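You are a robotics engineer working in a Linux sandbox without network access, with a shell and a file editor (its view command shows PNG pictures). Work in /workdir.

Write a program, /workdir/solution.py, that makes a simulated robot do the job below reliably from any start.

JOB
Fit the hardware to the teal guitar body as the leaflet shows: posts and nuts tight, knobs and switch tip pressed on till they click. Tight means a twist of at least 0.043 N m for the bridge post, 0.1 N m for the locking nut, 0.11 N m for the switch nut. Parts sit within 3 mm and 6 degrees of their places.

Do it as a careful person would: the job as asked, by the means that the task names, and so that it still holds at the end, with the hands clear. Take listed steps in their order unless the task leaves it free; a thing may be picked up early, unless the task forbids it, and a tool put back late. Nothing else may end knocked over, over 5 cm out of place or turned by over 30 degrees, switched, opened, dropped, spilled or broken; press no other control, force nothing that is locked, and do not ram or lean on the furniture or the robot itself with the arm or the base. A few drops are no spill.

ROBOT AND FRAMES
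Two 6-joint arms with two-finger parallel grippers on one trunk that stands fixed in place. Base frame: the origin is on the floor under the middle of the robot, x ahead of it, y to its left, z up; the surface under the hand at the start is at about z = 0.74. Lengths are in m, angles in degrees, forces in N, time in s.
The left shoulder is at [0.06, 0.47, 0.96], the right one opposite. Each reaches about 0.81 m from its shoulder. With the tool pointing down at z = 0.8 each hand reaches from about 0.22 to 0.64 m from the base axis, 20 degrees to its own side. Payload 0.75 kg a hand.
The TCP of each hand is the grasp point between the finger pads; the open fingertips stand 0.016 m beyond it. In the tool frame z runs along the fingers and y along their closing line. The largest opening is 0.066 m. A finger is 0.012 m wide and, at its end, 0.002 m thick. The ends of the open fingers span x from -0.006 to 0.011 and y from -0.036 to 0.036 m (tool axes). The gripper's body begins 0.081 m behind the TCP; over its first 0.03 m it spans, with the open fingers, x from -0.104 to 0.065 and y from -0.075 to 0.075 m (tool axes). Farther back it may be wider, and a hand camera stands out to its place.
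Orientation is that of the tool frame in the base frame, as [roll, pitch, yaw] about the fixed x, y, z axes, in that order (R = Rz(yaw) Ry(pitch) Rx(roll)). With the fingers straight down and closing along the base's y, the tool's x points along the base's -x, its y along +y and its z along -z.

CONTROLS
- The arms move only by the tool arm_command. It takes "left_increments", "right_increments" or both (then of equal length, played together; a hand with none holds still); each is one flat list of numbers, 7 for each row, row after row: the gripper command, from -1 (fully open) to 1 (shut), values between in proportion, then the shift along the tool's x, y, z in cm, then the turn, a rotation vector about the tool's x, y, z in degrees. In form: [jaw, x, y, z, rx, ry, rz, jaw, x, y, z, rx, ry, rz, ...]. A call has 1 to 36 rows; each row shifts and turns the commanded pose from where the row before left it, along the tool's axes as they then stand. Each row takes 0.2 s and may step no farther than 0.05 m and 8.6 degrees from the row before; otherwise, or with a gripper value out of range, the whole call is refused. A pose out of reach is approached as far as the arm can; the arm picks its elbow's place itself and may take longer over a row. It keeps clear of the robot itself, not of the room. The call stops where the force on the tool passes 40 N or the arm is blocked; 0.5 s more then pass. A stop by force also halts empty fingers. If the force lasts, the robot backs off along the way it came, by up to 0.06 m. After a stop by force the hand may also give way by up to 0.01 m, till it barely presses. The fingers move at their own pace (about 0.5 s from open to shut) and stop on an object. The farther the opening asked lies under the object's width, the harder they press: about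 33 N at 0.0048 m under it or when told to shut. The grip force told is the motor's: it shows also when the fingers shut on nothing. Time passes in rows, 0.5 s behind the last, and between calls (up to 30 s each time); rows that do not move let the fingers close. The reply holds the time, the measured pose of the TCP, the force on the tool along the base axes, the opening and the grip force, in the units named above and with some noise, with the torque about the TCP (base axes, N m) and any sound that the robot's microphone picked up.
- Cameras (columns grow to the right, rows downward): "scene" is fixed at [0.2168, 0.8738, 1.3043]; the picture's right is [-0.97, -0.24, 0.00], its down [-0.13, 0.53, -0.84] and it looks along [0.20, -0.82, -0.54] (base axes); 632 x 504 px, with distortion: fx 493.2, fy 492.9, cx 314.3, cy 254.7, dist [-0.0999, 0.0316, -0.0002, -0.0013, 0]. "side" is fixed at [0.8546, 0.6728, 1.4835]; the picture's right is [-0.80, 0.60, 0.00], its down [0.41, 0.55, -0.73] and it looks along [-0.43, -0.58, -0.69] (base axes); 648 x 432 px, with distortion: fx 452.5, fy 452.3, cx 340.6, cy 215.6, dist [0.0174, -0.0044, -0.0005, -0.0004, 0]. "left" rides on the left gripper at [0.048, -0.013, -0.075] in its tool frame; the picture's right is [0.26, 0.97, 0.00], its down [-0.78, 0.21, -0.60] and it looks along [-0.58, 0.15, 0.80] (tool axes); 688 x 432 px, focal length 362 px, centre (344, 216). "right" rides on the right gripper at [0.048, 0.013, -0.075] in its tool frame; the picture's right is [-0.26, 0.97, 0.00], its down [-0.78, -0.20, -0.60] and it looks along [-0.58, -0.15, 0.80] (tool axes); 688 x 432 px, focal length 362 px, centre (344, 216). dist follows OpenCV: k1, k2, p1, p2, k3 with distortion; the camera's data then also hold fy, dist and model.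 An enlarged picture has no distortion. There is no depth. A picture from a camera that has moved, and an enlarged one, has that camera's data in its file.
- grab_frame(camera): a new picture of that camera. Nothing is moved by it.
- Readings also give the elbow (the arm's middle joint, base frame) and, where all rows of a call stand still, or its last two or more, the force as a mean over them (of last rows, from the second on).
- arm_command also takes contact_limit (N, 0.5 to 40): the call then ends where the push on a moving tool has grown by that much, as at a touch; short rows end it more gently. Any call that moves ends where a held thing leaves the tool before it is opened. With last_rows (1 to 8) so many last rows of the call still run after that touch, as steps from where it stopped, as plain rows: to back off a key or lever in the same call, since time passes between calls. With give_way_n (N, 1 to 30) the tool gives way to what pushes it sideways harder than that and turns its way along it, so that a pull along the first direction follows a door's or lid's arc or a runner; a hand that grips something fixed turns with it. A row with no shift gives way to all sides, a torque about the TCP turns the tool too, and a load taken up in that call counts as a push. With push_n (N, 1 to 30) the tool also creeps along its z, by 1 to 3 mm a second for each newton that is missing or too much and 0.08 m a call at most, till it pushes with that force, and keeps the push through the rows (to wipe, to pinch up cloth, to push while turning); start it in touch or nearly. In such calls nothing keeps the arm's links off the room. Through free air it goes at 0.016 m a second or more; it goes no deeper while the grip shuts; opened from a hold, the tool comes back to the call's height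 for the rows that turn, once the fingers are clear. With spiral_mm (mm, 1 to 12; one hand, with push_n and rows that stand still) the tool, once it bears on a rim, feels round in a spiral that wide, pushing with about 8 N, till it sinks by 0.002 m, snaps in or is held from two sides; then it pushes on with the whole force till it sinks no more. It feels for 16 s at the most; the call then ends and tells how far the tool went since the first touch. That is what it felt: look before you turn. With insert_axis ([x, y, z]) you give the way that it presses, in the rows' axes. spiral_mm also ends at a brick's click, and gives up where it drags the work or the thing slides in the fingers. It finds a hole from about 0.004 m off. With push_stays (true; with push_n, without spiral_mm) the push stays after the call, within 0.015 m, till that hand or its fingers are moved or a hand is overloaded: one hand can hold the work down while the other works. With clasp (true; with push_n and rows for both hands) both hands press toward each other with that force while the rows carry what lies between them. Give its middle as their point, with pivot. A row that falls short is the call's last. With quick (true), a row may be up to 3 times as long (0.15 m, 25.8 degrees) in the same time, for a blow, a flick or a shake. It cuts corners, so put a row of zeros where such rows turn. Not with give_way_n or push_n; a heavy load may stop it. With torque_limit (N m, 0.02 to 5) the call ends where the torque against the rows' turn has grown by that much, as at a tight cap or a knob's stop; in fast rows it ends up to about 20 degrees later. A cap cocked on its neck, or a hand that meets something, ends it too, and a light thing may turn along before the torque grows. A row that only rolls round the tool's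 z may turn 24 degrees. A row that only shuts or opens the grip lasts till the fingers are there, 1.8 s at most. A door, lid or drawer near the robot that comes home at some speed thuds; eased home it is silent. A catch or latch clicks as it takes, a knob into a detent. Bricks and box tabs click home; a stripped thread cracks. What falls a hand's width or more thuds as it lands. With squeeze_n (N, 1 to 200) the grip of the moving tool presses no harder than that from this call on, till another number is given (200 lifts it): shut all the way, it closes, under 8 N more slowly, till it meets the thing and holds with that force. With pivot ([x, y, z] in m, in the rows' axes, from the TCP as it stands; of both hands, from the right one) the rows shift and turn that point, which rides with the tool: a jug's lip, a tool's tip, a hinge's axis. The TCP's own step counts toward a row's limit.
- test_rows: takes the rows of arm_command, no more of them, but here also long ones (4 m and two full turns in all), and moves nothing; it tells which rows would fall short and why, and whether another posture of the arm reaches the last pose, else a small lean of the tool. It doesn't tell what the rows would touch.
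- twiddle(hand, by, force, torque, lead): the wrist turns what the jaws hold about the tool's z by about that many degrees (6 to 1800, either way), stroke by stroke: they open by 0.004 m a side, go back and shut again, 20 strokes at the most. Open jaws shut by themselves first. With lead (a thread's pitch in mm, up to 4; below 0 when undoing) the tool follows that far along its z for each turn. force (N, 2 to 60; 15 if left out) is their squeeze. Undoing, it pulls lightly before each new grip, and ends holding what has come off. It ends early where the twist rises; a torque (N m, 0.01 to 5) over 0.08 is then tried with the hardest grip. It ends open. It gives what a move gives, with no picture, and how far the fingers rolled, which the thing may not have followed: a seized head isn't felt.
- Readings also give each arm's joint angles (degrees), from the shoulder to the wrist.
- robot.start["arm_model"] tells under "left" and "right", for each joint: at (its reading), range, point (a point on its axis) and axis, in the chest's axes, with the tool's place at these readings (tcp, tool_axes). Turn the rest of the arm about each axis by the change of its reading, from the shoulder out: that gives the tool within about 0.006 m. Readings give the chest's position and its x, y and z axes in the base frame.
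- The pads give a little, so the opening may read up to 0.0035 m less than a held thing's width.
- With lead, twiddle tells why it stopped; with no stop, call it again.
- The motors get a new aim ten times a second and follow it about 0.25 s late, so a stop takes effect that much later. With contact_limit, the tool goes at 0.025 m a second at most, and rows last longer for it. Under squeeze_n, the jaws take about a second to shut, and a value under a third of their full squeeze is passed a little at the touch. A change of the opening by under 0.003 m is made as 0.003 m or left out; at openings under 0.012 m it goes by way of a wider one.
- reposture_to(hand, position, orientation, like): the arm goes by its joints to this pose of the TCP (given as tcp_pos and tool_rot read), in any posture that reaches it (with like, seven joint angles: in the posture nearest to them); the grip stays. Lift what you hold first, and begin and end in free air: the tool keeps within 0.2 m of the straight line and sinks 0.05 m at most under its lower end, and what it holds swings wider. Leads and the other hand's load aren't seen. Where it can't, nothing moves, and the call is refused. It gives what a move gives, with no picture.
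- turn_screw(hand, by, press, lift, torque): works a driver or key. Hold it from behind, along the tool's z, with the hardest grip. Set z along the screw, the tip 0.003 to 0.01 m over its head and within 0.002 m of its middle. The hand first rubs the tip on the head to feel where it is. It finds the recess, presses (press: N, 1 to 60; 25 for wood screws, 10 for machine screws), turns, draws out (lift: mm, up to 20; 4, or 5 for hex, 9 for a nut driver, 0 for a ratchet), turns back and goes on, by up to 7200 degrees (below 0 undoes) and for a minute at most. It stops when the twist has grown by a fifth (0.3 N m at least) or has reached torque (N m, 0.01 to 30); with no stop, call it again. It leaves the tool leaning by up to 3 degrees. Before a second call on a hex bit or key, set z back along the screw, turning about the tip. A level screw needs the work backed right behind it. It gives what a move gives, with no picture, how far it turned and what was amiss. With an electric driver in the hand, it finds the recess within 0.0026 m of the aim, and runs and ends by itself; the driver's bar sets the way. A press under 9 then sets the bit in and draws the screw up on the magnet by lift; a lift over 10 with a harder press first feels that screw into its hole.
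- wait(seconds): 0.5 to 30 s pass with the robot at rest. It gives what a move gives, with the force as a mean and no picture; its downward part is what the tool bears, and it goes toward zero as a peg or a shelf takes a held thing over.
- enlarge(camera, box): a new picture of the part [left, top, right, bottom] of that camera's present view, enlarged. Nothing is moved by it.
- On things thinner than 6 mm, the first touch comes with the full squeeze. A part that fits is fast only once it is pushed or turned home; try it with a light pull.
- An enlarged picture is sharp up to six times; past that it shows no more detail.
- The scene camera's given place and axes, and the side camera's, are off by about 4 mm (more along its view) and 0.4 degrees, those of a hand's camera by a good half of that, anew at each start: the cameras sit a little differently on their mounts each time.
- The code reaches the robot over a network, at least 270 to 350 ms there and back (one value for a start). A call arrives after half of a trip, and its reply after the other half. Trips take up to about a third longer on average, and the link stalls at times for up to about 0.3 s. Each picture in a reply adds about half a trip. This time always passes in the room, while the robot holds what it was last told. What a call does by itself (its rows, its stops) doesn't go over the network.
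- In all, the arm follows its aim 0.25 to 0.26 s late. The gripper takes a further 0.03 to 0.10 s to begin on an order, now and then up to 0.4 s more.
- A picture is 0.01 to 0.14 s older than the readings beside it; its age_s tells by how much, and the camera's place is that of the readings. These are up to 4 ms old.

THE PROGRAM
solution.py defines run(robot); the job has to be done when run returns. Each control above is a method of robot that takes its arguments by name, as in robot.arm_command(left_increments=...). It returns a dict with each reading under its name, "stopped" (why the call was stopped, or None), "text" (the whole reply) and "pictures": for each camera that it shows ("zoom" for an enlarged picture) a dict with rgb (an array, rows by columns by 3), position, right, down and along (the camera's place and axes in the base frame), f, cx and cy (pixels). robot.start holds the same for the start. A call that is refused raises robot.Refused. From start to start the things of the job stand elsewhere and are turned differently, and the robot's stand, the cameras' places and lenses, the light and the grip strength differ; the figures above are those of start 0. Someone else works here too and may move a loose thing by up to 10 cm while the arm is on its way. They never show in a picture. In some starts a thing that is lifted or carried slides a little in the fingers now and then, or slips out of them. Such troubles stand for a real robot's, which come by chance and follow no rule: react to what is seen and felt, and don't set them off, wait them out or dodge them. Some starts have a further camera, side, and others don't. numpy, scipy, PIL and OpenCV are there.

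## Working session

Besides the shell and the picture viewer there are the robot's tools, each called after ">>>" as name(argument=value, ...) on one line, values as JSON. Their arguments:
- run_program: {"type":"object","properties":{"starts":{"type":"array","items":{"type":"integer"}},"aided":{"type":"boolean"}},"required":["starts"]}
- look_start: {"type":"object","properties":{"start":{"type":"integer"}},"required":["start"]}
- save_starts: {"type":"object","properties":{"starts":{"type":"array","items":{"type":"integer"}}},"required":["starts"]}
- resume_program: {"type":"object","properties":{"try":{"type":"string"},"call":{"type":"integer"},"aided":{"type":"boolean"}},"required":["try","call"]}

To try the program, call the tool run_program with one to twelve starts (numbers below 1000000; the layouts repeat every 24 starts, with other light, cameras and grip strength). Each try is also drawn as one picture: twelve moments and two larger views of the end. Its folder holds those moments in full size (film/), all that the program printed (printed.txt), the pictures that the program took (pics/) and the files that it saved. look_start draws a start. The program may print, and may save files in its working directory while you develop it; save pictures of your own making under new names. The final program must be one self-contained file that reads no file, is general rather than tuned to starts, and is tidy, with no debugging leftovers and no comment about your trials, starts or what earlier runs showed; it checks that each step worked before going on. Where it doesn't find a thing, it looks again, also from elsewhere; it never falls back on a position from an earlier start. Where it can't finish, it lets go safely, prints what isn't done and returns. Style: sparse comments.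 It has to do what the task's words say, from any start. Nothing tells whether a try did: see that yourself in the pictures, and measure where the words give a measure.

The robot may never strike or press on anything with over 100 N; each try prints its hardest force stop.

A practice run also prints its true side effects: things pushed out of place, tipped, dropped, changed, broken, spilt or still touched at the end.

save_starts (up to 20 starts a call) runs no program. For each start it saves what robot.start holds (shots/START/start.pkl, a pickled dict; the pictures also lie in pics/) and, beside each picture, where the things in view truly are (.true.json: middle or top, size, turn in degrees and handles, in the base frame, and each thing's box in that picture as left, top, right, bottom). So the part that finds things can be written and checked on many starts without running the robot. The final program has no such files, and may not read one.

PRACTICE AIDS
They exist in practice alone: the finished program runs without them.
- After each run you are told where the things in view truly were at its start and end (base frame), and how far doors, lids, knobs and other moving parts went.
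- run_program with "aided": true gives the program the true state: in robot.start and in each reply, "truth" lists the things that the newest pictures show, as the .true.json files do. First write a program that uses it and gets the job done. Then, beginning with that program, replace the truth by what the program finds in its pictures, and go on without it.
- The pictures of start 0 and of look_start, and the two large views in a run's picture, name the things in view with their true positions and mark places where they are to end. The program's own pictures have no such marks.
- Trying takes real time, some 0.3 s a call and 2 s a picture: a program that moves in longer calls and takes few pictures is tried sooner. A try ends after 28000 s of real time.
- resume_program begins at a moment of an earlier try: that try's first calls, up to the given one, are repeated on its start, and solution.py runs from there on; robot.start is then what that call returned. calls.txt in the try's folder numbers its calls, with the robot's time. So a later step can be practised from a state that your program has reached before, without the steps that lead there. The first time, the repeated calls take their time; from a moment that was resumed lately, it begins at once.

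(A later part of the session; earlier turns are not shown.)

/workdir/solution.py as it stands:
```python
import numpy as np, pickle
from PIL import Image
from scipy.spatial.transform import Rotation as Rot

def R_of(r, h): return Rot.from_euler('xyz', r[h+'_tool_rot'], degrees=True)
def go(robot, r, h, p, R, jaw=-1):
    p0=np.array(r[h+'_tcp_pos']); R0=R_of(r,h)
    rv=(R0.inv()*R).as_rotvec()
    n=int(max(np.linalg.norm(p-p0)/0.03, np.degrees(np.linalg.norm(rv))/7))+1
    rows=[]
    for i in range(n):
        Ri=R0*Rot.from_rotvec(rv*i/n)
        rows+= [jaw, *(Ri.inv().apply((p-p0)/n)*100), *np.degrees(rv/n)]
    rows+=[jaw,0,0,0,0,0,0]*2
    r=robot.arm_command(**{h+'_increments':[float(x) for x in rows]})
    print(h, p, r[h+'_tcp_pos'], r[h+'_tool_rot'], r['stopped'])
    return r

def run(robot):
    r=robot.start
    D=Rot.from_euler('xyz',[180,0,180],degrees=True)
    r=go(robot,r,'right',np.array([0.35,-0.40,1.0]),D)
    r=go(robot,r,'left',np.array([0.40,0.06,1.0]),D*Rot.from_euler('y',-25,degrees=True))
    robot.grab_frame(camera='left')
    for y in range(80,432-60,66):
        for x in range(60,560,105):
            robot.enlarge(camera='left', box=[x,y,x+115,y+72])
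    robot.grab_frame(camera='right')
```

View /workdir/pics/m_left0.png

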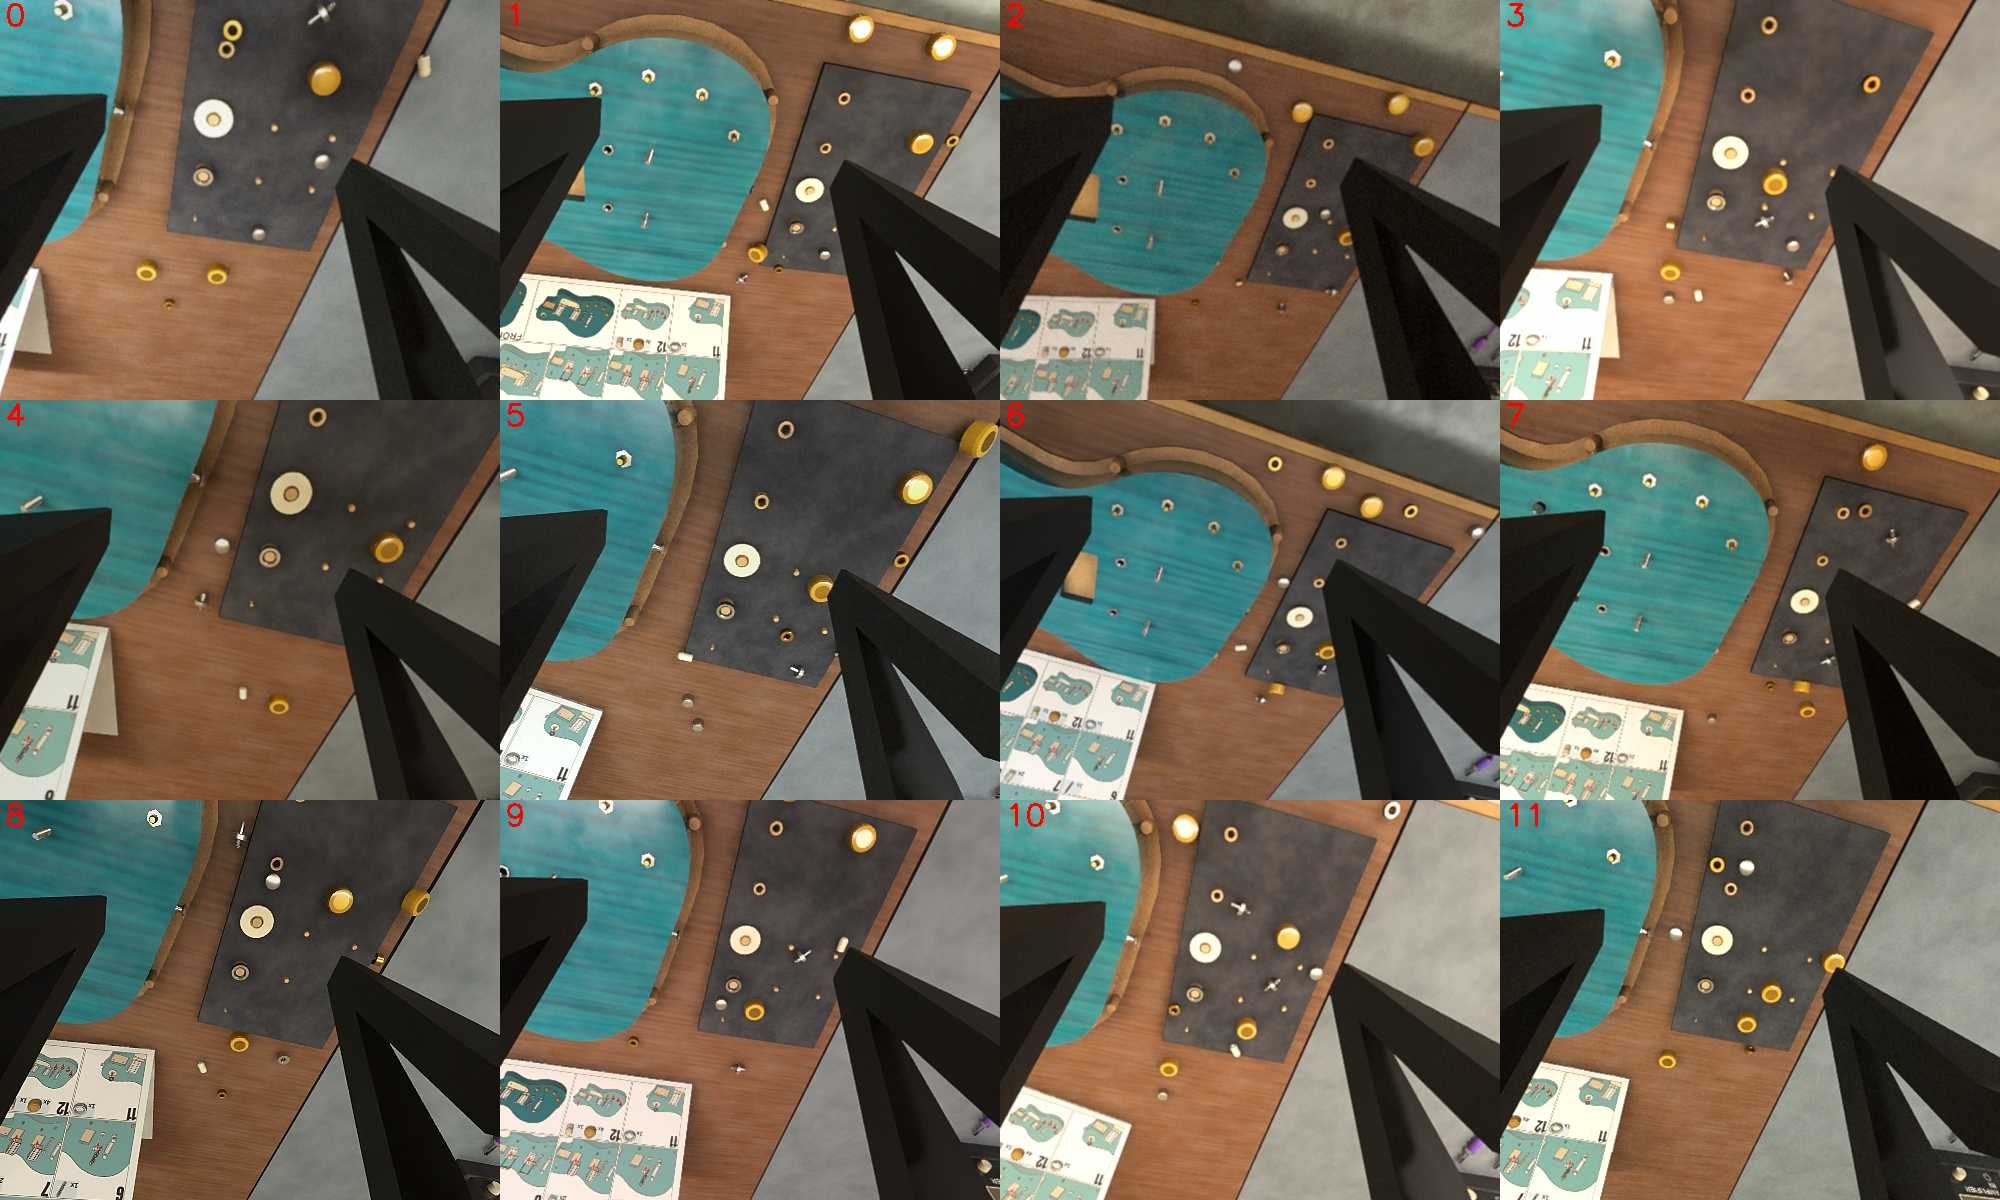

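```bash
mkdir -p /workdir/dev; cd /workdir; cat > dev/base0.py <<'EOF'
import numpy as np, pickle, time
from scipy.spatial.transform import Rotation as Rot
LOG=[]
class B:
    def __init__(s, robot):
        s.robot=robot; s.r=robot.start
        s.cmd={h:(np.array(s.r[h+'_tcp_pos']), Rot.from_euler('xyz', s.r[h+'_tool_rot'], degrees=True)) for h in ('left','right')}
        s.jaw={'left':-1,'right':-1}
        LOG.append(('start',{}, {k:v for k,v in s.r.items() if k!='pictures'}))
    def call(s,name,**kw):
        t=time.time()
        r=getattr(s.robot,name)(**kw)
        LOG.append((name,kw,{k:(v if k!='pictures' else {c:{a:b for a,b in p.items() if a!='rgb'} for c,p in v.items()}) for k,v in r.items()},time.time()-t))
        if 'clock' in r: s.r=r
        return r
    def go(s,h,p,R=None,jaw=None,step=0.03,hold=2,**kw):
        p=np.array(p,float); p0,R0=s.cmd[h]
        if R is None: R=R0
        if jaw is not None: s.jaw[h]=jaw
        jaw=s.jaw[h]
        rv=(R0.inv()*R).as_rotvec()
        n=int(max(np.linalg.norm(p-p0)/step, np.degrees(np.linalg.norm(rv))/7))+1
        rows=[]
        for i in range(n):
            Ri=R0*Rot.from_rotvec(rv*i/n)
            rows+= [jaw, *(Ri.inv().apply((p-p0)/n)*100), *np.degrees(rv/n)]
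        rows+=[jaw,0,0,0,0,0,0]*hold
        r=s.call('arm_command',**{h+'_increments':[float(x) for x in rows]},**kw)
        s.cmd[h]=(p,R)
        e=np.degrees((Rot.from_euler('xyz', r[h+'_tool_rot'], degrees=True)*R.inv()).as_rotvec())
        print(h, p.round(4), 'err',((r[h+'_tcp_pos']-p)*1000).round(1), e.round(1), r[h+'_contact_force'], r['stopped'], 't %.1f real %.2f'%(r['clock'],LOG[-1][3]))
        return r
    def zoom(s,h,P,half):
        c=s.last[h]
        d=np.array(P)-c['position']; z=d@c['along']
        u=c['cx']+c['f']*(d@c['right'])/z; v=c['cy']+c['f']*(d@c['down'])/z
        w=max(half*c['f']/z,36)
        u=np.clip(u,w*1.59,688-w*1.59); v=np.clip(v,w,432-w)
        return s.call('enlarge',camera=h,box=[float(x) for x in (u-w*1.59,v-w,u+w*1.59,v+w)])
    last={}
    def grab(s,h):
        r=s.call('grab_frame',camera=h); s.last[h]=r['pictures'][h]; return r
def D(yaw=0,tilt=0):
    return Rot.from_euler('z',yaw,degrees=True)*Rot.from_euler('xyz',[180,0,180],degrees=True)*Rot.from_euler('y',-tilt,degrees=True)
def run(robot):
    try: main(B(robot))
    finally: pickle.dump(LOG,open('log.pkl','wb'))
EOF
cat > dev/e1.py <<'EOF'
def main(b):
    b.go('right',[0.40,-0.42,0.92],D())
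    b.grab('right')
    b.go('left',[0.45,0.25,0.88],D())
    b.grab('left')
    p=np.array([0.45,0.25,0.88])
    for ax in range(3):
        for d in [1,1,1,1,1,1,-1,-1,-1,-1,-1,-1,-1,-1]:
            p[ax]+=d*0.001
            b.go('left',p,hold=0)
    for i in range(3): b.go('left',p,hold=2)
    r=b.call('wait',seconds=3); print(r['text'])
    b.go('left',p,jaw=0); b.grab('left')
    b.go('left',p,jaw=0.5); b.grab('left')
    b.go('left',p,jaw=1); b.grab('left')
    b.call('enlarge',camera='left',box=[260,60,460,186])
    print(b.r['text'])
    print([(l[0],round(l[3],2)) for l in LOG[1:] if l[0]!='arm_command'])
EOF
cat dev/base0.py dev/e1.py > solution.py
```

```text
(no output)
```

>>> run_program(starts=[18])

```text
start 18: the program ran to its end; ended at 69 s after 57 calls; force stops 0; side effects: none; picture: runs/006_start18/film.png
truly, at the start (base frame, m): covered pickup middle [0.429, -0.407, 0.753], turned -52.0 degrees; pickup ring middle [0.62, -0.554, 0.744], turned 64.0 degrees; brass spacer middle [0.348, 0.25, 0.754], turned 2.0 degrees; covered pickup middle [0.433, -0.512, 0.753], turned -34.0 degrees; pickup ring middle [0.545, -0.371, 0.744], turned -163.0 degrees; brass spacer middle [0.507, 0.354, 0.754], turned -22.0 degrees; bridge middle [0.336, -0.485, 0.746], turned -96.0 degrees; tailpiece middle [0.33, -0.564, 0.747], turned -176.0 degrees; switch washer middle [0.485, 0.214, 0.759], turned -90.0 degrees; finger guard middle [0.71, -0.403, 0.755], turned -84.0 degrees; bridge post middle [0.527, 0.276, 0.758], turned 3.0 degrees; locking nut middle [0.577, 0.249, 0.756], turned 66.0 degrees; bridge post middle [0.464, 0.391, 0.747], turned -140.0 degrees; locking nut middle [0.66, 0.187, 0.746], turned -62.0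 degrees; control knob middle [0.341, 0.215, 0.757], turned -157.0 degrees; control knob middle [0.428, 0.288, 0.757], turned -57.0 degrees
truly, at the end (base frame, m): covered pickup middle [0.429, -0.407, 0.753], turned -52.0 degrees; pickup ring middle [0.62, -0.554, 0.744], turned 64.0 degrees; brass spacer middle [0.348, 0.25, 0.754], turned 2.0 degrees; covered pickup middle [0.433, -0.512, 0.753], turned -34.0 degrees; pickup ring middle [0.545, -0.371, 0.744], turned -163.0 degrees; brass spacer middle [0.507, 0.354, 0.754], turned -22.0 degrees; bridge middle [0.336, -0.485, 0.746], turned -96.0 degrees; tailpiece middle [0.33, -0.564, 0.747], turned -176.0 degrees; switch washer middle [0.485, 0.214, 0.759], turned -90.0 degrees; finger guard middle [0.71, -0.403, 0.755], turned -84.0 degrees; bridge post middle [0.527, 0.276, 0.758], turned 3.0 degrees; locking nut middle [0.577, 0.249, 0.756], turned 66.0 degrees; bridge post middle [0.464, 0.391, 0.747], turned -140.0 degrees; locking nut middle [0.66, 0.187, 0.746], turned -62.0 degrees; control knob middle [0.341, 0.215, 0.757], turned -157.0 degrees; control knob middle [0.428, 0.288, 0.757], turned -57.0 degrees
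2, -1.0, 0.0] None t 52.3 real 1.32
left [0.448 0.248 0.878] err [-0.1 -1.1  0. ] [-0.5  0.3  0.1] [1.8, -0.2, -0.1] None t 53.5 real 0.97
left [0.448 0.248 0.878] err [-0.2 -1.2 -0.2] [-0.5  0.3  0.1] [1.9, 0.1, 0.1] None t 55.0 real 1.52
left [0.448 0.248 0.878] err [-0.4 -1.2 -0.4] [-0.5  0.4  0.1] [1.1, 0.2, 0.6] None t 56.4 real 1.38
left [0.448 0.248 0.878] err [-0.5 -1.2 -0.5] [-0.5  0.4  0.1] [0.8, -1.1, 0.5] None t 58.0 real 2.45
clock: 61.9
left_tcp_pos: [0.4473, 0.2468, 0.8773]
left_tool_rot: [-179.5, -0.4, -179.9]
left_contact_force: [1.0, -0.2, -0.1]
left_mean force: [0.75, -0.1, 0.65]
left_torque: [0.01, 0.11, -0.02]
left_opening: 0.066
left_grip_force: 0.0
left_joint angles: [29.7, 24.3, 0.0, 91.7, 0.7, 64.1, 29.4]
left_elbow: [0.215, 0.3822, 1.2089]
right_tcp_pos: [0.3981, -0.4185, 0.9188]
right_tool_rot: [179.2, -0.3, 179.8]
right_contact_force: [-0.8, -0.4, 0.2]
right_mean force: [-0.16, 0.12, 0.1]
right_torque: [-0.02, 0.01, -0.02]
right_opening: 0.066
right_grip_force: 0.0
right_joint angles: [8.2, 3.2, 0.0, 114.1, 1.0, 62.9, 7.9]
right_elbow: [0.1349, -0.459, 1.2561]
chest position: [-0.0001, -0.0001, 0.9601]
chest axes: [[1.0, 0.0, 0.0], [0.0, 1.0, 0.0], [0.0, 0.0, 1.0]]
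left [0.448 0.248 0.878] err [-0.4 -1.5 -0.8] [-0.6  0.3  0.1] [0.8, -0.3, 0.4] None t 63.5 real 1.95
left [0.448 0.248 0.878] err [-0.3 -0.9 -0.9] [-0.4  0.3  0.1] [-0.3, 1.9, -0.7] None t 65.9 real 1.91
left [0.448 0.248 0.878] err [-2.1 -1.8 -0.9] [-0.6  0.7  0.2] [-0.8, 0.0, -0.5] None t 68.1 real 1.33
clock: 68.1
left_tcp_pos: [0.4459, 0.2462, 0.8771]
left_tool_rot: [-179.4, -0.7, -179.8]
left_contact_force: [-0.8, 0.0, -0.5]
left_mean force: [-0.39, 0.4, -0.06]
left_torque: [0.0, -0.02, 0.05]
left_opening: 0.0
left_grip_force: 23.8
left_joint angles: [29.7, 24.3, 0.0, 91.7, 0.9, 64.3, 29.5]
left_elbow: [0.215, 0.3822, 1.2089]
right_tcp_pos: [0.3981, -0.4186, 0.9187]
right_tool_rot: [179.2, -0.3, 179.8]
right_contact_force: [-0.1, -0.7, -0.2]
right_mean force: [-0.08, 0.11, 0.03]
right_torque: [0.02, -0.01, -0.03]
right_opening: 0.066
right_grip_force: 0.0
right_joint angles: [8.1, 3.2, 0.0, 114.2, 1.0, 62.9, 7.9]
right_elbow: [0.1349, -0.459, 1.2561]
left joints allow a turn about the tool's z of: [200.0, -140.0]
chest position: [-0.0001, -0.0001, 0.9601]
chest axes: [[1.0, 0.0, 0.0], [0.0, 1.0, 0.0], [0.0, 0.0, 1.0]]
[('grab_frame', 1.35), ('grab_frame', 1.66), ('wait', 3.76), ('grab_frame', 1.09), ('grab_frame', 1.14), ('grab_frame', 1.56), ('enlarge', 0.97)]
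```

```bash
cd /workdir; ls runs/*; 
```

```text
runs/003_start18:
calls.txt
film
film.png
pics
printed.txt
solution.py

runs/004_start18:
calls.txt
film
film.png
pics
printed.txt
solution.py

runs/005_start20:
pics

runs/006_start18:
calls.txt
film
film.png
log.pkl
pics
printed.txt
solution.py
```

```bash
cd /workdir; head -46 runs/006_start18/printed.txt; ls runs/006_start18/pics
```

```text
right [ 0.4  -0.42  0.92] err [-0.1  3.1  2.1] [ 0.8 -0.3 -0.1] [0.5, -0.2, 1.7] None t 3.4 real 2.93
left [0.45 0.25 0.88] err [-0.4 -4.4  1.5] [-0.7  0.3  0.2] [-1.0, 0.8, 0.9] None t 7.5 real 3.45
left [0.451 0.25  0.88 ] err [-1.3 -4.2  0.8] [-0.7  0.3  0.1] [-1.5, 0.1, 0.4] None t 9.1 real 1.25
left [0.452 0.25  0.88 ] err [-2.6 -4.3  0.4] [-0.7  0.4  0. ] [-2.8, 1.7, 0.5] None t 10.2 real 1.08
left [0.453 0.25  0.88 ] err [-3.5 -3.8 -0.3] [-0.6  0.6  0. ] [-3.1, 1.0, 0.3] None t 11.3 real 1.04
left [0.454 0.25  0.88 ] err [-3.5 -4.1  0. ] [-0.6  0.6  0. ] [-3.9, 2.3, 0.7] None t 12.3 real 0.90
left [0.455 0.25  0.88 ] err [-4.3 -3.9  0.1] [-0.6  0.6  0. ] [-3.5, 1.5, 0.1] None t 13.4 real 1.08
left [0.456 0.25  0.88 ] err [-3.4 -3.9  0.2] [-0.5  0.6  0. ] [-4.7, 0.8, 0.6] None t 14.5 real 1.49
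left [0.455 0.25  0.88 ] err [-2.2 -3.9  0.2] [-0.5  0.6  0. ] [-1.9, -0.2, 0.1] None t 15.6 real 1.02
left [0.454 0.25  0.88 ] err [-1.  -3.9  0.1] [-0.6  0.6  0. ] [1.8, -0.6, 0.9] None t 16.7 real 0.91
left [0.453 0.25  0.88 ] err [-0.6 -3.6 -0.6] [-0.6  0.6  0. ] [1.7, -0.8, 0.5] None t 17.7 real 0.91
left [0.452 0.25  0.88 ] err [ 0.1 -3.4 -1.3] [-0.6  0.6  0. ] [2.6, -1.4, 1.0] None t 18.8 real 0.97
left [0.451 0.25  0.88 ] err [ 0.1 -2.9 -3.1] [-0.5  0.7  0. ] [2.2, -1.9, 0.5] None t 19.9 real 1.72
left [0.45 0.25 0.88] err [ 0.5 -2.3 -3.7] [-0.5  0.8  0.1] [3.0, -0.8, -0.4] None t 21.0 real 0.91
left [0.449 0.25  0.88 ] err [ 0.2 -1.6 -4.8] [-0.4  1.   0.1] [3.7, -1.2, -0.1] None t 22.1 real 1.03
left [0.448 0.25  0.88 ] err [ 0.1 -0.7 -6.4] [-0.2  1.1  0.1] [3.6, -2.2, -0.1] None t 23.1 real 1.03
left [0.448 0.251 0.88 ] err [-0.1 -1.7 -6.4] [-0.2  1.1  0.1] [4.6, -2.1, -1.0] None t 24.2 real 0.97
left [0.448 0.252 0.88 ] err [-0.5 -2.7 -6.9] [-0.2  1.1  0.1] [4.2, -2.4, -1.7] None t 25.3 real 1.61
left [0.448 0.253 0.88 ] err [-0.1 -3.9 -6.9] [-0.2  1.   0.1] [4.5, -2.6, -0.6] None t 26.4 real 1.02
left [0.448 0.254 0.88 ] err [-1.4 -3.8 -7.1] [-0.2  1.1  0.1] [3.3, -3.5, -1.2] None t 27.5 real 0.97
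left [0.448 0.255 0.88 ] err [-2.3 -4.7 -7.1] [-0.2  1.1  0. ] [4.2, -2.3, -1.2] None t 28.6 real 0.99
left [0.448 0.256 0.88 ] err [-2.4 -5.5 -7.1] [-0.2  1.1  0. ] [4.2, -2.5, -1.1] None t 29.7 real 0.94
left [0.448 0.255 0.88 ] err [-2.5 -4.3 -7. ] [-0.2  1.1  0. ] [3.8, -2.2, -1.2] None t 30.8 real 1.66
left [0.448 0.254 0.88 ] err [-2.6 -3.2 -7. ] [-0.2  1.1  0. ] [3.5, -2.1, -1.2] None t 31.9 real 0.94
left [0.448 0.253 0.88 ] err [-2.6 -2.2 -6.9] [-0.2  1.1  0. ] [3.5, -0.8, -0.9] None t 33.0 real 0.92
left [0.448 0.252 0.88 ] err [-2.6 -1.2 -6.8] [-0.2  1.1  0. ] [2.9, -1.0, -1.8] None t 34.0 real 0.96
left [0.448 0.251 0.88 ] err [-2.7 -0.2 -6.7] [-0.2  1.1  0. ] [3.4, -1.3, -1.2] None t 35.1 real 0.99
left [0.448 0.25  0.88 ] err [-2.6  1.1 -6.4] [-0.1  1.1  0.1] [0.5, 0.2, -1.9] None t 36.2 real 1.59
left [0.448 0.249 0.88 ] err [-3.2  1.1 -6.2] [-0.1  1.1  0.2] [-1.2, 1.1, -2.0] None t 37.3 real 1.01
left [0.448 0.248 0.88 ] err [-2.9  1.8 -5.2] [-0.2  1.1  0.2] [-2.5, 1.0, -0.7] None t 38.4 real 0.95
left [0.448 0.248 0.881] err [-3.   1.8 -5.9] [-0.1  1.1  0.2] [-1.2, 1.4, -1.1] None t 39.4 real 1.20
left [0.448 0.248 0.882] err [-3.1  1.8 -6.7] [-0.1  1.2  0.2] [-1.7, 0.9, -1.8] None t 40.5 real 1.06
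left [0.448 0.248 0.883] err [-2.9  1.6 -6.8] [-0.1  1.2  0.2] [-0.5, 1.6, -1.6] None t 41.6 real 1.58
left [0.448 0.248 0.884] err [-3.2  1.7 -7.3] [-0.   1.3  0.2] [-1.3, 1.1, -1.2] None t 42.6 real 0.95
left [0.448 0.248 0.885] err [-3.   1.3 -8. ] [-0.   1.3  0.2] [-0.5, 0.3, -2.4] None t 43.8 real 1.29
left [0.448 0.248 0.886] err [-3.2  1.4 -8.7] [-0.   1.3  0.2] [-1.0, 0.4, -2.1] None t 44.8 real 1.08
left [0.448 0.248 0.885] err [-3.   1.6 -7.4] [-0.   1.3  0.1] [-0.7, 0.4, -1.9] None t 45.9 real 1.01
left [0.448 0.248 0.884] err [-2.8  1.4 -6.1] [-0.   1.2  0.1] [-1.4, 1.5, -0.8] None t 46.9 real 1.52
left [0.448 0.248 0.883] err [-2.6  0.9 -4.9] [-0.1  1.1  0.1] [0.4, 1.0, -0.9] None t 48.0 real 0.94
left [0.448 0.248 0.882] err [-1.4  0.2 -3.8] [-0.3  0.9  0.1] [0.8, -0.7, -1.1] None t 49.1 real 1.09
left [0.448 0.248 0.881] err [-1.  -0.1 -2.7] [-0.3  0.7  0.1] [-0.9, -0.4, -0.7] None t 50.2 real 0.99
left [0.448 0.248 0.88 ] err [-0.7 -0.4 -1.7] [-0.4  0.6  0.1] [0.6, 0.0, 0.9] None t 51.3 real 0.84
left [0.448 0.248 0.879] err [-0.8 -0.4 -0.8] [-0.4  0.6  0.1] [0.2, -1.0, 0.0] None t 52.3 real 1.32
left [0.448 0.248 0.878] err [-0.1 -1.1  0. ] [-0.5  0.3  0.1] [1.8, -0.2, -0.1] None t 53.5 real 0.97
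left [0.448 0.248 0.878] err [-0.2 -1.2 -0.2] [-0.5  0.3  0.1] [1.9, 0.1, 0.1] None t 55.0 real 1.52
left [0.448 0.248 0.878] err [-0.4 -1.2 -0.4] [-0.5  0.4  0.1] [1.1, 0.2, 0.6] None t 56.4 real 1.38
000_left.json
000_left.png
000_right.json
000_right.png
000_scene.json
000_scene.png
000_side.json
000_side.png
002_right.json
002_right.png
005_left.json
005_left.png
063_left.json
063_left.png
065_left.json
065_left.png
068_left.json
068_left.png
069_zoom.json
069_zoom.png
```

```bash
cd /workdir; cat > dev/kin.py <<'EOF'
import numpy as np, pickle
from scipy.spatial.transform import Rotation as Rot
J=[0,1,3,4,5,6]
def rodr(a,t):
    K=np.array([[0,-a[2],a[1]],[a[2],0,-a[0]],[-a[1],a[0],0]])
    return np.eye(3)+np.sin(t)*K+(1-np.cos(t))*K@K
class Kin:
    def __init__(s,start,h):
        m=start['arm_model'][h]; s.h=h
        s.o=np.array([0,0,0.96])
        s.q0=np.radians(m['at'])[J]; s.pt=np.array(m['point'])[J]+s.o
        a=np.array(m['axis'])[J]; s.ax=a/np.linalg.norm(a,axis=1)[:,None]
        s.p0=np.array(m['tcp'])+s.o
        U,_,V=np.linalg.svd(np.array(m['tool_axes']).T); s.R0=U@V
        s.rng=np.radians(m['range'])[J]
    def fk(s,q,full=False):
        R=np.eye(3); t=np.zeros(3); A=[];P=[]
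        for i in range(6):
            A.append(R@s.ax[i]); P.append(R@s.pt[i]+t)
            Ri=rodr(s.ax[i],q[i]-s.q0[i])
            t=t+R@(s.pt[i]-Ri@s.pt[i]); R=R@Ri
        p=R@s.p0+t; Rt=R@s.R0
        if not full: return p,Rt
        A=np.array(A);P=np.array(P)
        return p,Rt,np.vstack([np.cross(A,p-P).T,A.T]),P
    def ik(s,p,R,q):
        q=q.copy()
        for i in range(30):
            p1,R1,Jm,_=s.fk(q,True)
            e=np.r_[p-p1,Rot.from_matrix(R@R1.T).as_rotvec()]
            if np.abs(e).max()<1e-7: break
            d=np.linalg.solve(Jm.T@Jm+1e-6*np.eye(6),Jm.T@e)
            q+=d*min(1,0.4/np.abs(d).max())
        return q
    def read(s,r):
        h=s.h; q=np.radians(r[h+'_joint angles'])[J]; qr=q.copy()
        p=np.array(r[h+'_tcp_pos']); R=Rot.from_euler('xyz',r[h+'_tool_rot'],degrees=True).as_matrix()
        p1,R1,Jm,P=s.fk(q,True)
        e=np.r_[p-p1,Rot.from_matrix(R@R1.T).as_rotvec()]
        W=np.r_[[1/1e-4]*3,[1/6e-4]*3]
        d=np.linalg.lstsq(np.vstack([Jm*W[:,None],np.eye(6)/6e-4]),np.r_[e*W,np.zeros(6)],rcond=None)[0]
        return q+d,e,np.array(r[h+'_elbow'])-P[2]
def replay(L):
    st=L[0][2]; K={h:Kin(st,h) for h in ('left','right')}
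    cmd={h:[np.array(st[h+'_tcp_pos']),Rot.from_euler('xyz',st[h+'_tool_rot'],degrees=True)] for h in K}
    for name,kw,r,*_ in L[1:]:
        for h in K:
            rows=np.reshape(kw.get(h+'_increments',[]),(-1,7))
            for w in rows:
                cmd[h][0]=cmd[h][0]+cmd[h][1].apply(w[1:4]/100); cmd[h][1]=cmd[h][1]*Rot.from_rotvec(w[4:],degrees=True)
        if 'clock' in r:
            o={}
            for h in K:
                q,e,el=K[h].read(r); qc=K[h].ik(cmd[h][0],cmd[h][1].as_matrix(),q)
                o[h]=(q,qc,e,el)
            yield name,kw,r,o
EOF
python3 -c "
import sys; sys.path.insert(0,'dev')
from kin import *
np.set_printoptions(precision=2,suppress=True,linewidth=200,floatmode='fixed',sign=' ')
L=pickle.load(open('runs/006_start18/log.pkl','rb'))
q0=None
for name,kw,r,o in replay(L):
    q,qc,e,el=o['left']
    if r['clock']<5: continue
    if q0 is None: q0=qc
    print(np.degrees(qc-q0),np.degrees(q-q0),np.degrees(qc-q),e[:3]*1000)
print(np.degrees(q0))
print(L[0][2]['arm_model'])
"
python3 -c "
import cv2,numpy as np
f=lambda n:cv2.imread('runs/006_start18/pics/'+n+'.png')
cv2.imwrite('pics/t.png',np.vstack([np.hstack([f('005_left'),f('063_left')]),np.hstack([f('065_left'),f('068_left')]),np.hstack([f('069_zoom'),f('002_right')])]))"
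```

```text
[ 0.00  0.00  0.00  0.00  0.00  0.00] [ 0.17  0.14 -0.54  0.85  0.30  0.02] [-0.17 -0.14  0.54 -0.85 -0.30 -0.02] [-0.47  0.31 -0.45]
[-0.06  0.15 -0.25 -0.00  0.10 -0.06] [ 0.15  0.23 -0.55  0.84  0.26 -0.09] [-0.21 -0.08  0.30 -0.84 -0.16  0.02] [-0.25  0.45 -0.37]
[-0.13  0.30 -0.50 -0.00  0.20 -0.13] [ 0.17  0.28 -0.54  0.87  0.29 -0.19] [-0.29  0.02  0.05 -0.87 -0.09  0.06] [-0.43  0.28  0.02]
[-0.19  0.45 -0.75 -0.00  0.30 -0.19] [ 0.09  0.41 -0.61  0.89  0.44 -0.27] [-0.28  0.04 -0.13 -0.89 -0.14  0.09] [ 0.01 -0.31  0.10]
[-0.25  0.60 -1.00 -0.00  0.40 -0.25] [ 0.07  0.55 -0.92  0.88  0.61 -0.28] [-0.32  0.05 -0.08 -0.88 -0.22  0.03] [ 0.24 -0.17 -0.23]
[-0.31  0.75 -1.25 -0.00  0.50 -0.31] [ 0.05  0.59 -0.99  0.87  0.65 -0.29] [-0.36  0.16 -0.26 -0.87 -0.16 -0.02] [ 0.07  0.24  0.18]
[-0.37  0.90 -1.50 -0.00  0.60 -0.37] [-0.06  0.87 -1.49  0.83  0.92 -0.38] [-0.31  0.04 -0.00 -0.83 -0.32  0.01] [ 0.25  0.31 -0.51]
[-0.31  0.75 -1.25 -0.00  0.50 -0.31] [-0.09  0.90 -1.53  0.85  0.92 -0.46] [-0.22 -0.15  0.29 -0.85 -0.43  0.15] [ 0.18 -0.44  0.28]
[-0.25  0.60 -1.00 -0.00  0.40 -0.25] [-0.11  0.90 -1.52  0.89  0.84 -0.47] [-0.14 -0.30  0.52 -0.89 -0.45  0.23] [ 0.08 -0.27  0.18]
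[-0.19  0.45 -0.75 -0.00  0.30 -0.19] [-0.11  0.90 -1.36  0.89  0.75 -0.47] [-0.08 -0.45  0.62 -0.89 -0.45  0.29] [-0.33 -0.08 -0.05]
[-0.13  0.30 -0.50 -0.00  0.20 -0.13] [-0.11  0.88 -1.18  0.89  0.56 -0.48] [-0.01 -0.58  0.68 -0.89 -0.36  0.35] [-0.25 -0.10  0.20]
[-0.06  0.15 -0.25 -0.00  0.10 -0.06] [-0.10  0.89 -0.83  0.87  0.32 -0.47] [ 0.04 -0.74  0.58 -0.87 -0.22  0.41] [ 0.15 -0.39  0.28]
[ 0.00 -0.00  0.00 -0.00 -0.00  0.00] [-0.14  0.84 -0.61  0.90  0.23 -0.45] [ 0.14 -0.84  0.61 -0.90 -0.23  0.45] [ 0.12 -0.11 -0.16]
[ 0.06 -0.15  0.25  0.00 -0.10  0.06] [-0.14  0.84 -0.37  0.91  0.24 -0.45] [ 0.20 -0.98  0.62 -0.91 -0.34  0.51] [-0.17  0.02 -0.32]
[ 0.13 -0.30  0.49  0.00 -0.19  0.13] [-0.12  0.82 -0.00  0.78  0.04 -0.36] [ 0.25 -1.12  0.49 -0.78 -0.24  0.49] [-0.01 -0.15 -0.05]
[ 0.01 -0.38  0.63  0.00 -0.25  0.01] [-0.11  0.80  0.05  0.79 -0.00 -0.36] [ 0.13 -1.18  0.59 -0.79 -0.25  0.38] [-0.52  0.02 -0.05]
[-0.10 -0.47  0.77  0.00 -0.30 -0.10] [-0.09  0.79  0.17  0.80 -0.07 -0.35] [-0.01 -1.25  0.60 -0.80 -0.23  0.26] [ 0.10 -0.55  0.38]
[-0.21 -0.55  0.91 -0.00 -0.36 -0.21] [-0.09  0.76  0.21  0.78 -0.24 -0.35] [-0.12 -1.31  0.70 -0.78 -0.12  0.14] [-0.25 -0.34 -0.39]
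[-0.32 -0.63  1.04 -0.00 -0.41 -0.32] [-0.12  0.60  0.52  0.78 -0.24 -0.37] [-0.20 -1.24  0.53 -0.78 -0.17  0.05] [-0.15 -0.02  0.02]
[-0.44 -0.72  1.18 -0.00 -0.47 -0.44] [-0.08  0.45  0.75  0.78 -0.34 -0.40] [-0.36 -1.17  0.43 -0.78 -0.13 -0.04] [-0.60 -0.18 -0.60]
[-0.55 -0.80  1.32 -0.00 -0.52 -0.55] [-0.10  0.42  0.81  0.79 -0.36 -0.46] [-0.45 -1.22  0.50 -0.79 -0.16 -0.09] [-0.19 -0.26 -0.13]
[-0.44 -0.72  1.18 -0.00 -0.47 -0.44] [-0.11  0.40  0.83  0.79 -0.34 -0.46] [-0.32 -1.12  0.35 -0.79 -0.12  0.03] [-0.29 -0.06 -0.03]
[-0.32 -0.63  1.04 -0.00 -0.41 -0.32] [-0.12  0.37  0.88  0.79 -0.37 -0.47] [-0.20 -1.01  0.16 -0.79 -0.05  0.14] [ 0.12 -0.25  0.43]
[-0.21 -0.55  0.91 -0.00 -0.36 -0.21] [-0.12  0.34  0.90  0.79 -0.37 -0.47] [-0.09 -0.89  0.01 -0.79  0.01  0.26] [-0.02 -0.17 -0.25]
[-0.10 -0.47  0.77  0.00 -0.30 -0.10] [-0.12  0.33  0.90  0.79 -0.36 -0.47] [ 0.02 -0.80 -0.13 -0.79  0.06  0.37] [-0.02 -0.17 -0.15]
[ 0.01 -0.38  0.63  0.00 -0.25  0.01] [-0.11  0.32  0.91  0.79 -0.35 -0.46] [ 0.13 -0.70 -0.28 -0.79  0.10  0.48] [-0.12 -0.17 -0.05]
[ 0.13 -0.30  0.49  0.00 -0.19  0.13] [-0.13  0.30  0.88  0.74 -0.26 -0.36] [ 0.26 -0.60 -0.38 -0.74  0.07  0.49] [ 0.29 -0.04  0.25]
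[ 0.24 -0.21  0.35  0.00 -0.14  0.24] [ 0.00  0.28  0.88  0.76 -0.25 -0.15] [ 0.23 -0.49 -0.52 -0.76  0.11  0.39] [ 0.07 -0.37  0.45]
[ 0.35 -0.13  0.21  0.00 -0.08  0.35] [ 0.00  0.26  0.69  0.80 -0.06 -0.16] [ 0.35 -0.39 -0.47 -0.80 -0.02  0.50] [-0.04 -0.44  0.51]
[ 0.35 -0.21  0.14  0.00  0.07  0.35] [ 0.05  0.24  0.64  0.73  0.05 -0.07] [ 0.30 -0.45 -0.50 -0.73  0.03  0.42] [-0.08  0.43 -0.43]
[ 0.35 -0.29  0.06  0.00  0.23  0.35] [ 0.04  0.25  0.58  0.75  0.20 -0.08] [ 0.31 -0.54 -0.52 -0.75  0.03  0.42] [ 0.42  0.09 -0.24]
[ 0.35 -0.37 -0.02  0.00  0.39  0.35] [ 0.05  0.23  0.43  0.76  0.35 -0.07] [ 0.30 -0.60 -0.45 -0.76  0.04  0.42] [-0.08  0.29 -0.28]
[ 0.35 -0.45 -0.10  0.00  0.55  0.35] [ 0.06  0.22  0.35  0.74  0.57 -0.06] [ 0.29 -0.67 -0.44 -0.74 -0.02  0.41] [-0.28  0.33 -0.25]
[ 0.35 -0.53 -0.17  0.00  0.71  0.35] [ 0.08  0.21  0.30  0.75  0.58 -0.05] [ 0.26 -0.75 -0.47 -0.75  0.13  0.40] [-0.08 -0.07  0.05]
[ 0.35 -0.61 -0.25  0.00  0.87  0.35] [ 0.10  0.19  0.26  0.71  0.71 -0.04] [ 0.25 -0.81 -0.52 -0.71  0.16  0.39] [ 0.18 -0.58  0.34]
[ 0.35 -0.53 -0.17  0.00  0.71  0.35] [ 0.08  0.19  0.21  0.68  0.75 -0.09] [ 0.27 -0.72 -0.39 -0.68 -0.04  0.44] [-0.13 -0.10  0.17]
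[ 0.35 -0.45 -0.10  0.00  0.55  0.35] [ 0.10  0.17  0.18  0.67  0.73 -0.08] [ 0.25 -0.62 -0.28 -0.67 -0.18  0.43] [ 0.07 -0.30  0.47]
[ 0.35 -0.37 -0.02  0.00  0.39  0.35] [ 0.12  0.14  0.16  0.69  0.65 -0.07] [ 0.22 -0.52 -0.18 -0.69 -0.26  0.42] [-0.66 -0.27 -0.56]
[ 0.35 -0.29  0.06  0.00  0.23  0.35] [ 0.13  0.16  0.12  0.71  0.35 -0.07] [ 0.22 -0.45 -0.06 -0.71 -0.12  0.42] [ 0.02  0.21 -0.45]
[ 0.35 -0.21  0.14  0.00  0.07  0.35] [ 0.15  0.15  0.11  0.68  0.23 -0.05] [ 0.20 -0.36  0.03 -0.67 -0.15  0.40] [ 0.11  0.08 -0.34]
[ 0.35 -0.13  0.21  0.00 -0.08  0.35] [ 0.16  0.14  0.13  0.69  0.06 -0.05] [ 0.19 -0.27  0.08 -0.69 -0.14  0.40] [-0.19  0.12 -0.34]
[ 0.35 -0.05  0.29  0.00 -0.24  0.35] [ 0.16  0.14  0.14  0.70  0.06 -0.05] [ 0.19 -0.19  0.15 -0.70 -0.30  0.40] [-0.29  0.12 -0.44]
[ 0.35  0.04  0.36  0.00 -0.40  0.35] [ 0.20  0.13  0.19  0.68 -0.28 -0.03] [ 0.15 -0.10  0.17 -0.68 -0.12  0.38] [-0.01 -0.35 -0.16]
[ 0.35  0.04  0.36  0.00 -0.40  0.35] [ 0.22  0.14  0.23  0.67 -0.35  0.03] [ 0.13 -0.10  0.13 -0.67 -0.05  0.32] [-0.41 -0.28 -0.36]
[ 0.35  0.04  0.36  0.00 -0.40  0.35] [ 0.22  0.16  0.24  0.70 -0.32  0.03] [ 0.13 -0.12  0.12 -0.69 -0.08  0.32] [-0.61 -0.28 -0.56]
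[ 0.35  0.04  0.36  0.00 -0.40  0.35] [ 0.23  0.14  0.29  0.70 -0.35  0.03] [ 0.12 -0.10  0.07 -0.70 -0.05  0.32] [-0.21 -0.56 -0.19]
[ 0.35  0.04  0.36  0.00 -0.40  0.35] [ 0.25  0.15  0.32  0.69 -0.36  0.04] [ 0.10 -0.11  0.05 -0.69 -0.04  0.31] [-0.02  0.11 -0.39]
[ 0.35  0.04  0.36  0.00 -0.40  0.35] [ 0.24  0.16  0.32  0.75 -0.48  0.02] [ 0.10 -0.12  0.05 -0.75  0.08  0.32] [ 0.13  0.26 -0.50]
[ 0.35  0.04  0.36  0.00 -0.40  0.35] [ 0.26  0.17  0.33  0.51 -0.44  0.14] [ 0.09 -0.13  0.03 -0.51  0.04  0.21] [-0.23  0.04 -0.59]
[ 0.35  0.04  0.36  0.00 -0.40  0.35] [ 0.31  0.16  0.34  0.92 -0.16  0.12] [ 0.04 -0.12  0.02 -0.92 -0.24  0.23] [-0.50 -0.28 -0.60]
[ 29.43  24.19  91.40   0.03  64.45  29.37]
{'left': {'at': [60.2, 14.95, 0.0, 68.52, 0.1, 97.74, 60.02], 'range': [[-175.0, 175.0], [-104.0, 70.0], [0.0, 0.0], [2.0, 178.0], [-175.0, 175.0], [-105.0, 126.0], [-175.0, 175.0]], 'point': [[0.06, 0.47, -0.0481], [0.06, 0.47, 0.0], [0.06, 0.47, 0.0], [0.1271, 0.3529, 0.2745], [0.2258, 0.1805, 0.2972], [0.2752, 0.0943, 0.3086], [0.274, 0.0961, 0.2038]], 'axis': [[0.0, 0.0, -1.0], [0.8677, 0.497, 0.0], [0.0, 0.0, 0.0], [0.8677, 0.497, 0.0], [-0.4938, 0.8621, -0.1136], [0.8678, 0.4969, -0.0017], [0.0121, -0.0176, 0.9998]], 'slides': [False, False, False, False, False, False, False], 'tcp': [0.2729, 0.0978, 0.1089], 'tool_axes': [[-0.9999, 0.0023, 0.0113], [0.0025, 0.9998, 0.0176], [-0.0113, 0.0176, -0.9998]]}, 'right': {'at': [52.33, 18.54, 0.0, 72.38, 0.04, 90.4, 51.97], 'range': [[-175.0, 175.0], [-104.0, 70.0], [0.0, 0.0], [2.0, 178.0], [-175.0, 175.0], [-105.0, 126.0], [-175.0, 175.0]], 'point': [[0.06, -0.47, -0.048], [0.06, -0.47, 0.0], [0.06, -0.47, 0.0], [0.1528, -0.3498, 0.2655], [0.275, -0.1915, 0.2623], [0.3361, -0.1124, 0.2607], [0.3345, -0.1142, 0.156]], 'axis':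 [[0.0, 0.0, 1.0], [-0.7916, 0.611, 0.0], [0.0, 0.0, 0.0], [-0.7916, 0.611, 0.0], [0.611, 0.7915, -0.016], [-0.7916, 0.6111, 0.0008], [-0.0147, -0.0178, -0.9997]], 'slides': [False, False, False, False, False, False, False], 'tcp': [0.3332, -0.1159, 0.061], 'tool_axes': [[-0.9999, -0.0054, 0.014], [-0.0057, 0.9998, -0.0177], [-0.0139, -0.0178, -0.9997]]}}
```

View /workdir/pics/t.png

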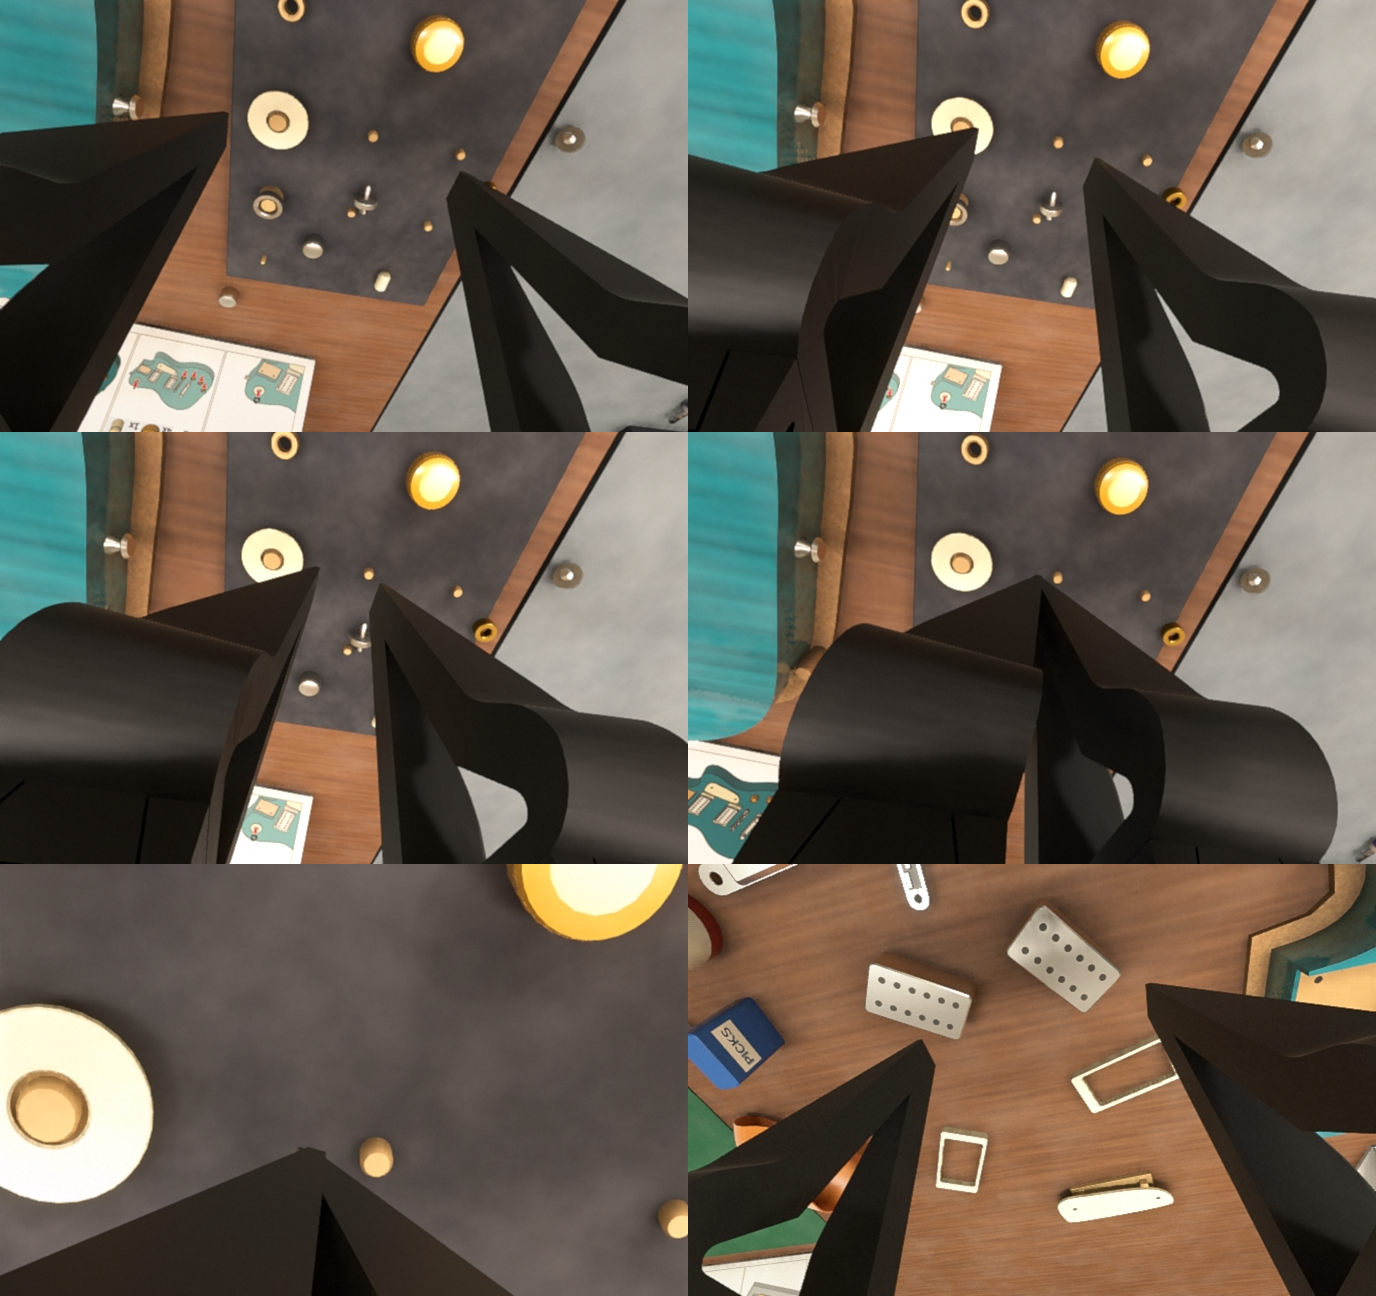

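```bash
cd /workdir; cat > dev/e2.py <<'EOF'
def jmove(b,K,Q,tgt,jaw=-1):
    n=max(int(np.degrees(np.abs(tgt[h]-Q[h]).max())/4)+1 for h in tgt)
    rows={}
    for h in tgt:
        rr=[]; p0,R0=b.cmd[h]; R0=R0.as_matrix()
        for i in range(1,n+1):
            p,R=K[h].fk(Q[h]+(tgt[h]-Q[h])*i/n)
            rr.append([jaw,*(R0.T@(p-p0)*100),*np.degrees(Rot.from_matrix(R0.T@R).as_rotvec())]); p0,R0=p,R
        rr.append([jaw,0,0,0,0,0,0])
        rows[h]=np.array(rr); b.cmd[h]=(p0,Rot.from_matrix(R0)); Q[h]=tgt[h]
    m=max(max(np.linalg.norm(r[:,1:4],axis=1).max()/4.9,np.linalg.norm(r[:,4:],axis=1).max()/8.5) for r in rows.values())
    if m>1:
        for h in rows: rows[h]=np.repeat(rows[h],2,axis=0)*[1,.5,.5,.5,.5,.5,.5]
    for i in range(0,len(rows[h]),36):
        r=b.call('arm_command',**{h+'_increments':[float(x) for x in rows[h][i:i+36].ravel()] for h in rows})
    for h in tgt: print(h,np.degrees(tgt[h]).round(),np.degrees(K[h].read(r)[0]-tgt[h]).round(1),r['stopped'])
def sample(K,h,rng,ylo,yhi,prev):
    sg=1 if h=='left' else -1
    while True:
        p=np.array([rng.uniform(.28,.6),sg*rng.uniform(ylo,yhi),rng.uniform(.87,.98)])
        az=np.degrees(np.arctan2(p[1]-sg*.47,p[0]-.06))
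        R=(Rot.from_euler('z',az,degrees=True)*Rot.from_euler('xy',[rng.uniform(-25,25),rng.uniform(-20,25)],degrees=True)*D(rng.uniform(-70,70)-az*.3)).as_matrix()
        q=K[h].ik(p,R,np.radians([-sg*az,30,70,0,80,20]))
        p1,R1,_,P=K[h].fk(q,True)
        if np.linalg.norm(p1-p)>1e-4 or q[2]<np.radians(25) or abs(q[3])>1 or q[4]<.4 or q[4]>2 or q[1]>1.1 or abs(q[5])>2.6: continue
        if np.degrees(np.abs(q-prev).max())>80: continue
        c=p+np.array([[x,y,-.081] for x in(-.12,.07) for y in(-.08,.08)])@R.T
        if c[:,0].max()>.70 or c[:,2].min()<.88: continue
        cam=p+R@[.048,0,-.075]; al=R@[-.45,0,.89]; t=cam+al*(cam[2]-.75)/-al[2]
        if not(.32<t[0]<.7 and -.15<sg*t[1]<.45): continue
        return q
def main(b):
    st=b.r; K={h:Kin(st,h) for h in('left','right')}; Q={h:K[h].q0.copy() for h in K}
    rng=np.random.default_rng(1)
    for ph in range(2):
        yr={'left':[(.0,.25),(.25,.45)][ph],'right':[(.28,.45),(-.02,.28)][ph]}
        for i in range(16):
            t={h:sample(K,h,rng,*yr[h],Q[h]) for h in K}
            if i==0:
                h=['right','left'][ph]; jmove(b,K,Q,{h:t[h]})
            jmove(b,K,Q,t)
            for h in K: b.grab(h)
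    b.grab('scene')
EOF
cat dev/base0.py dev/kin.py dev/e2.py > solution.py
```

```text
(no output)
```

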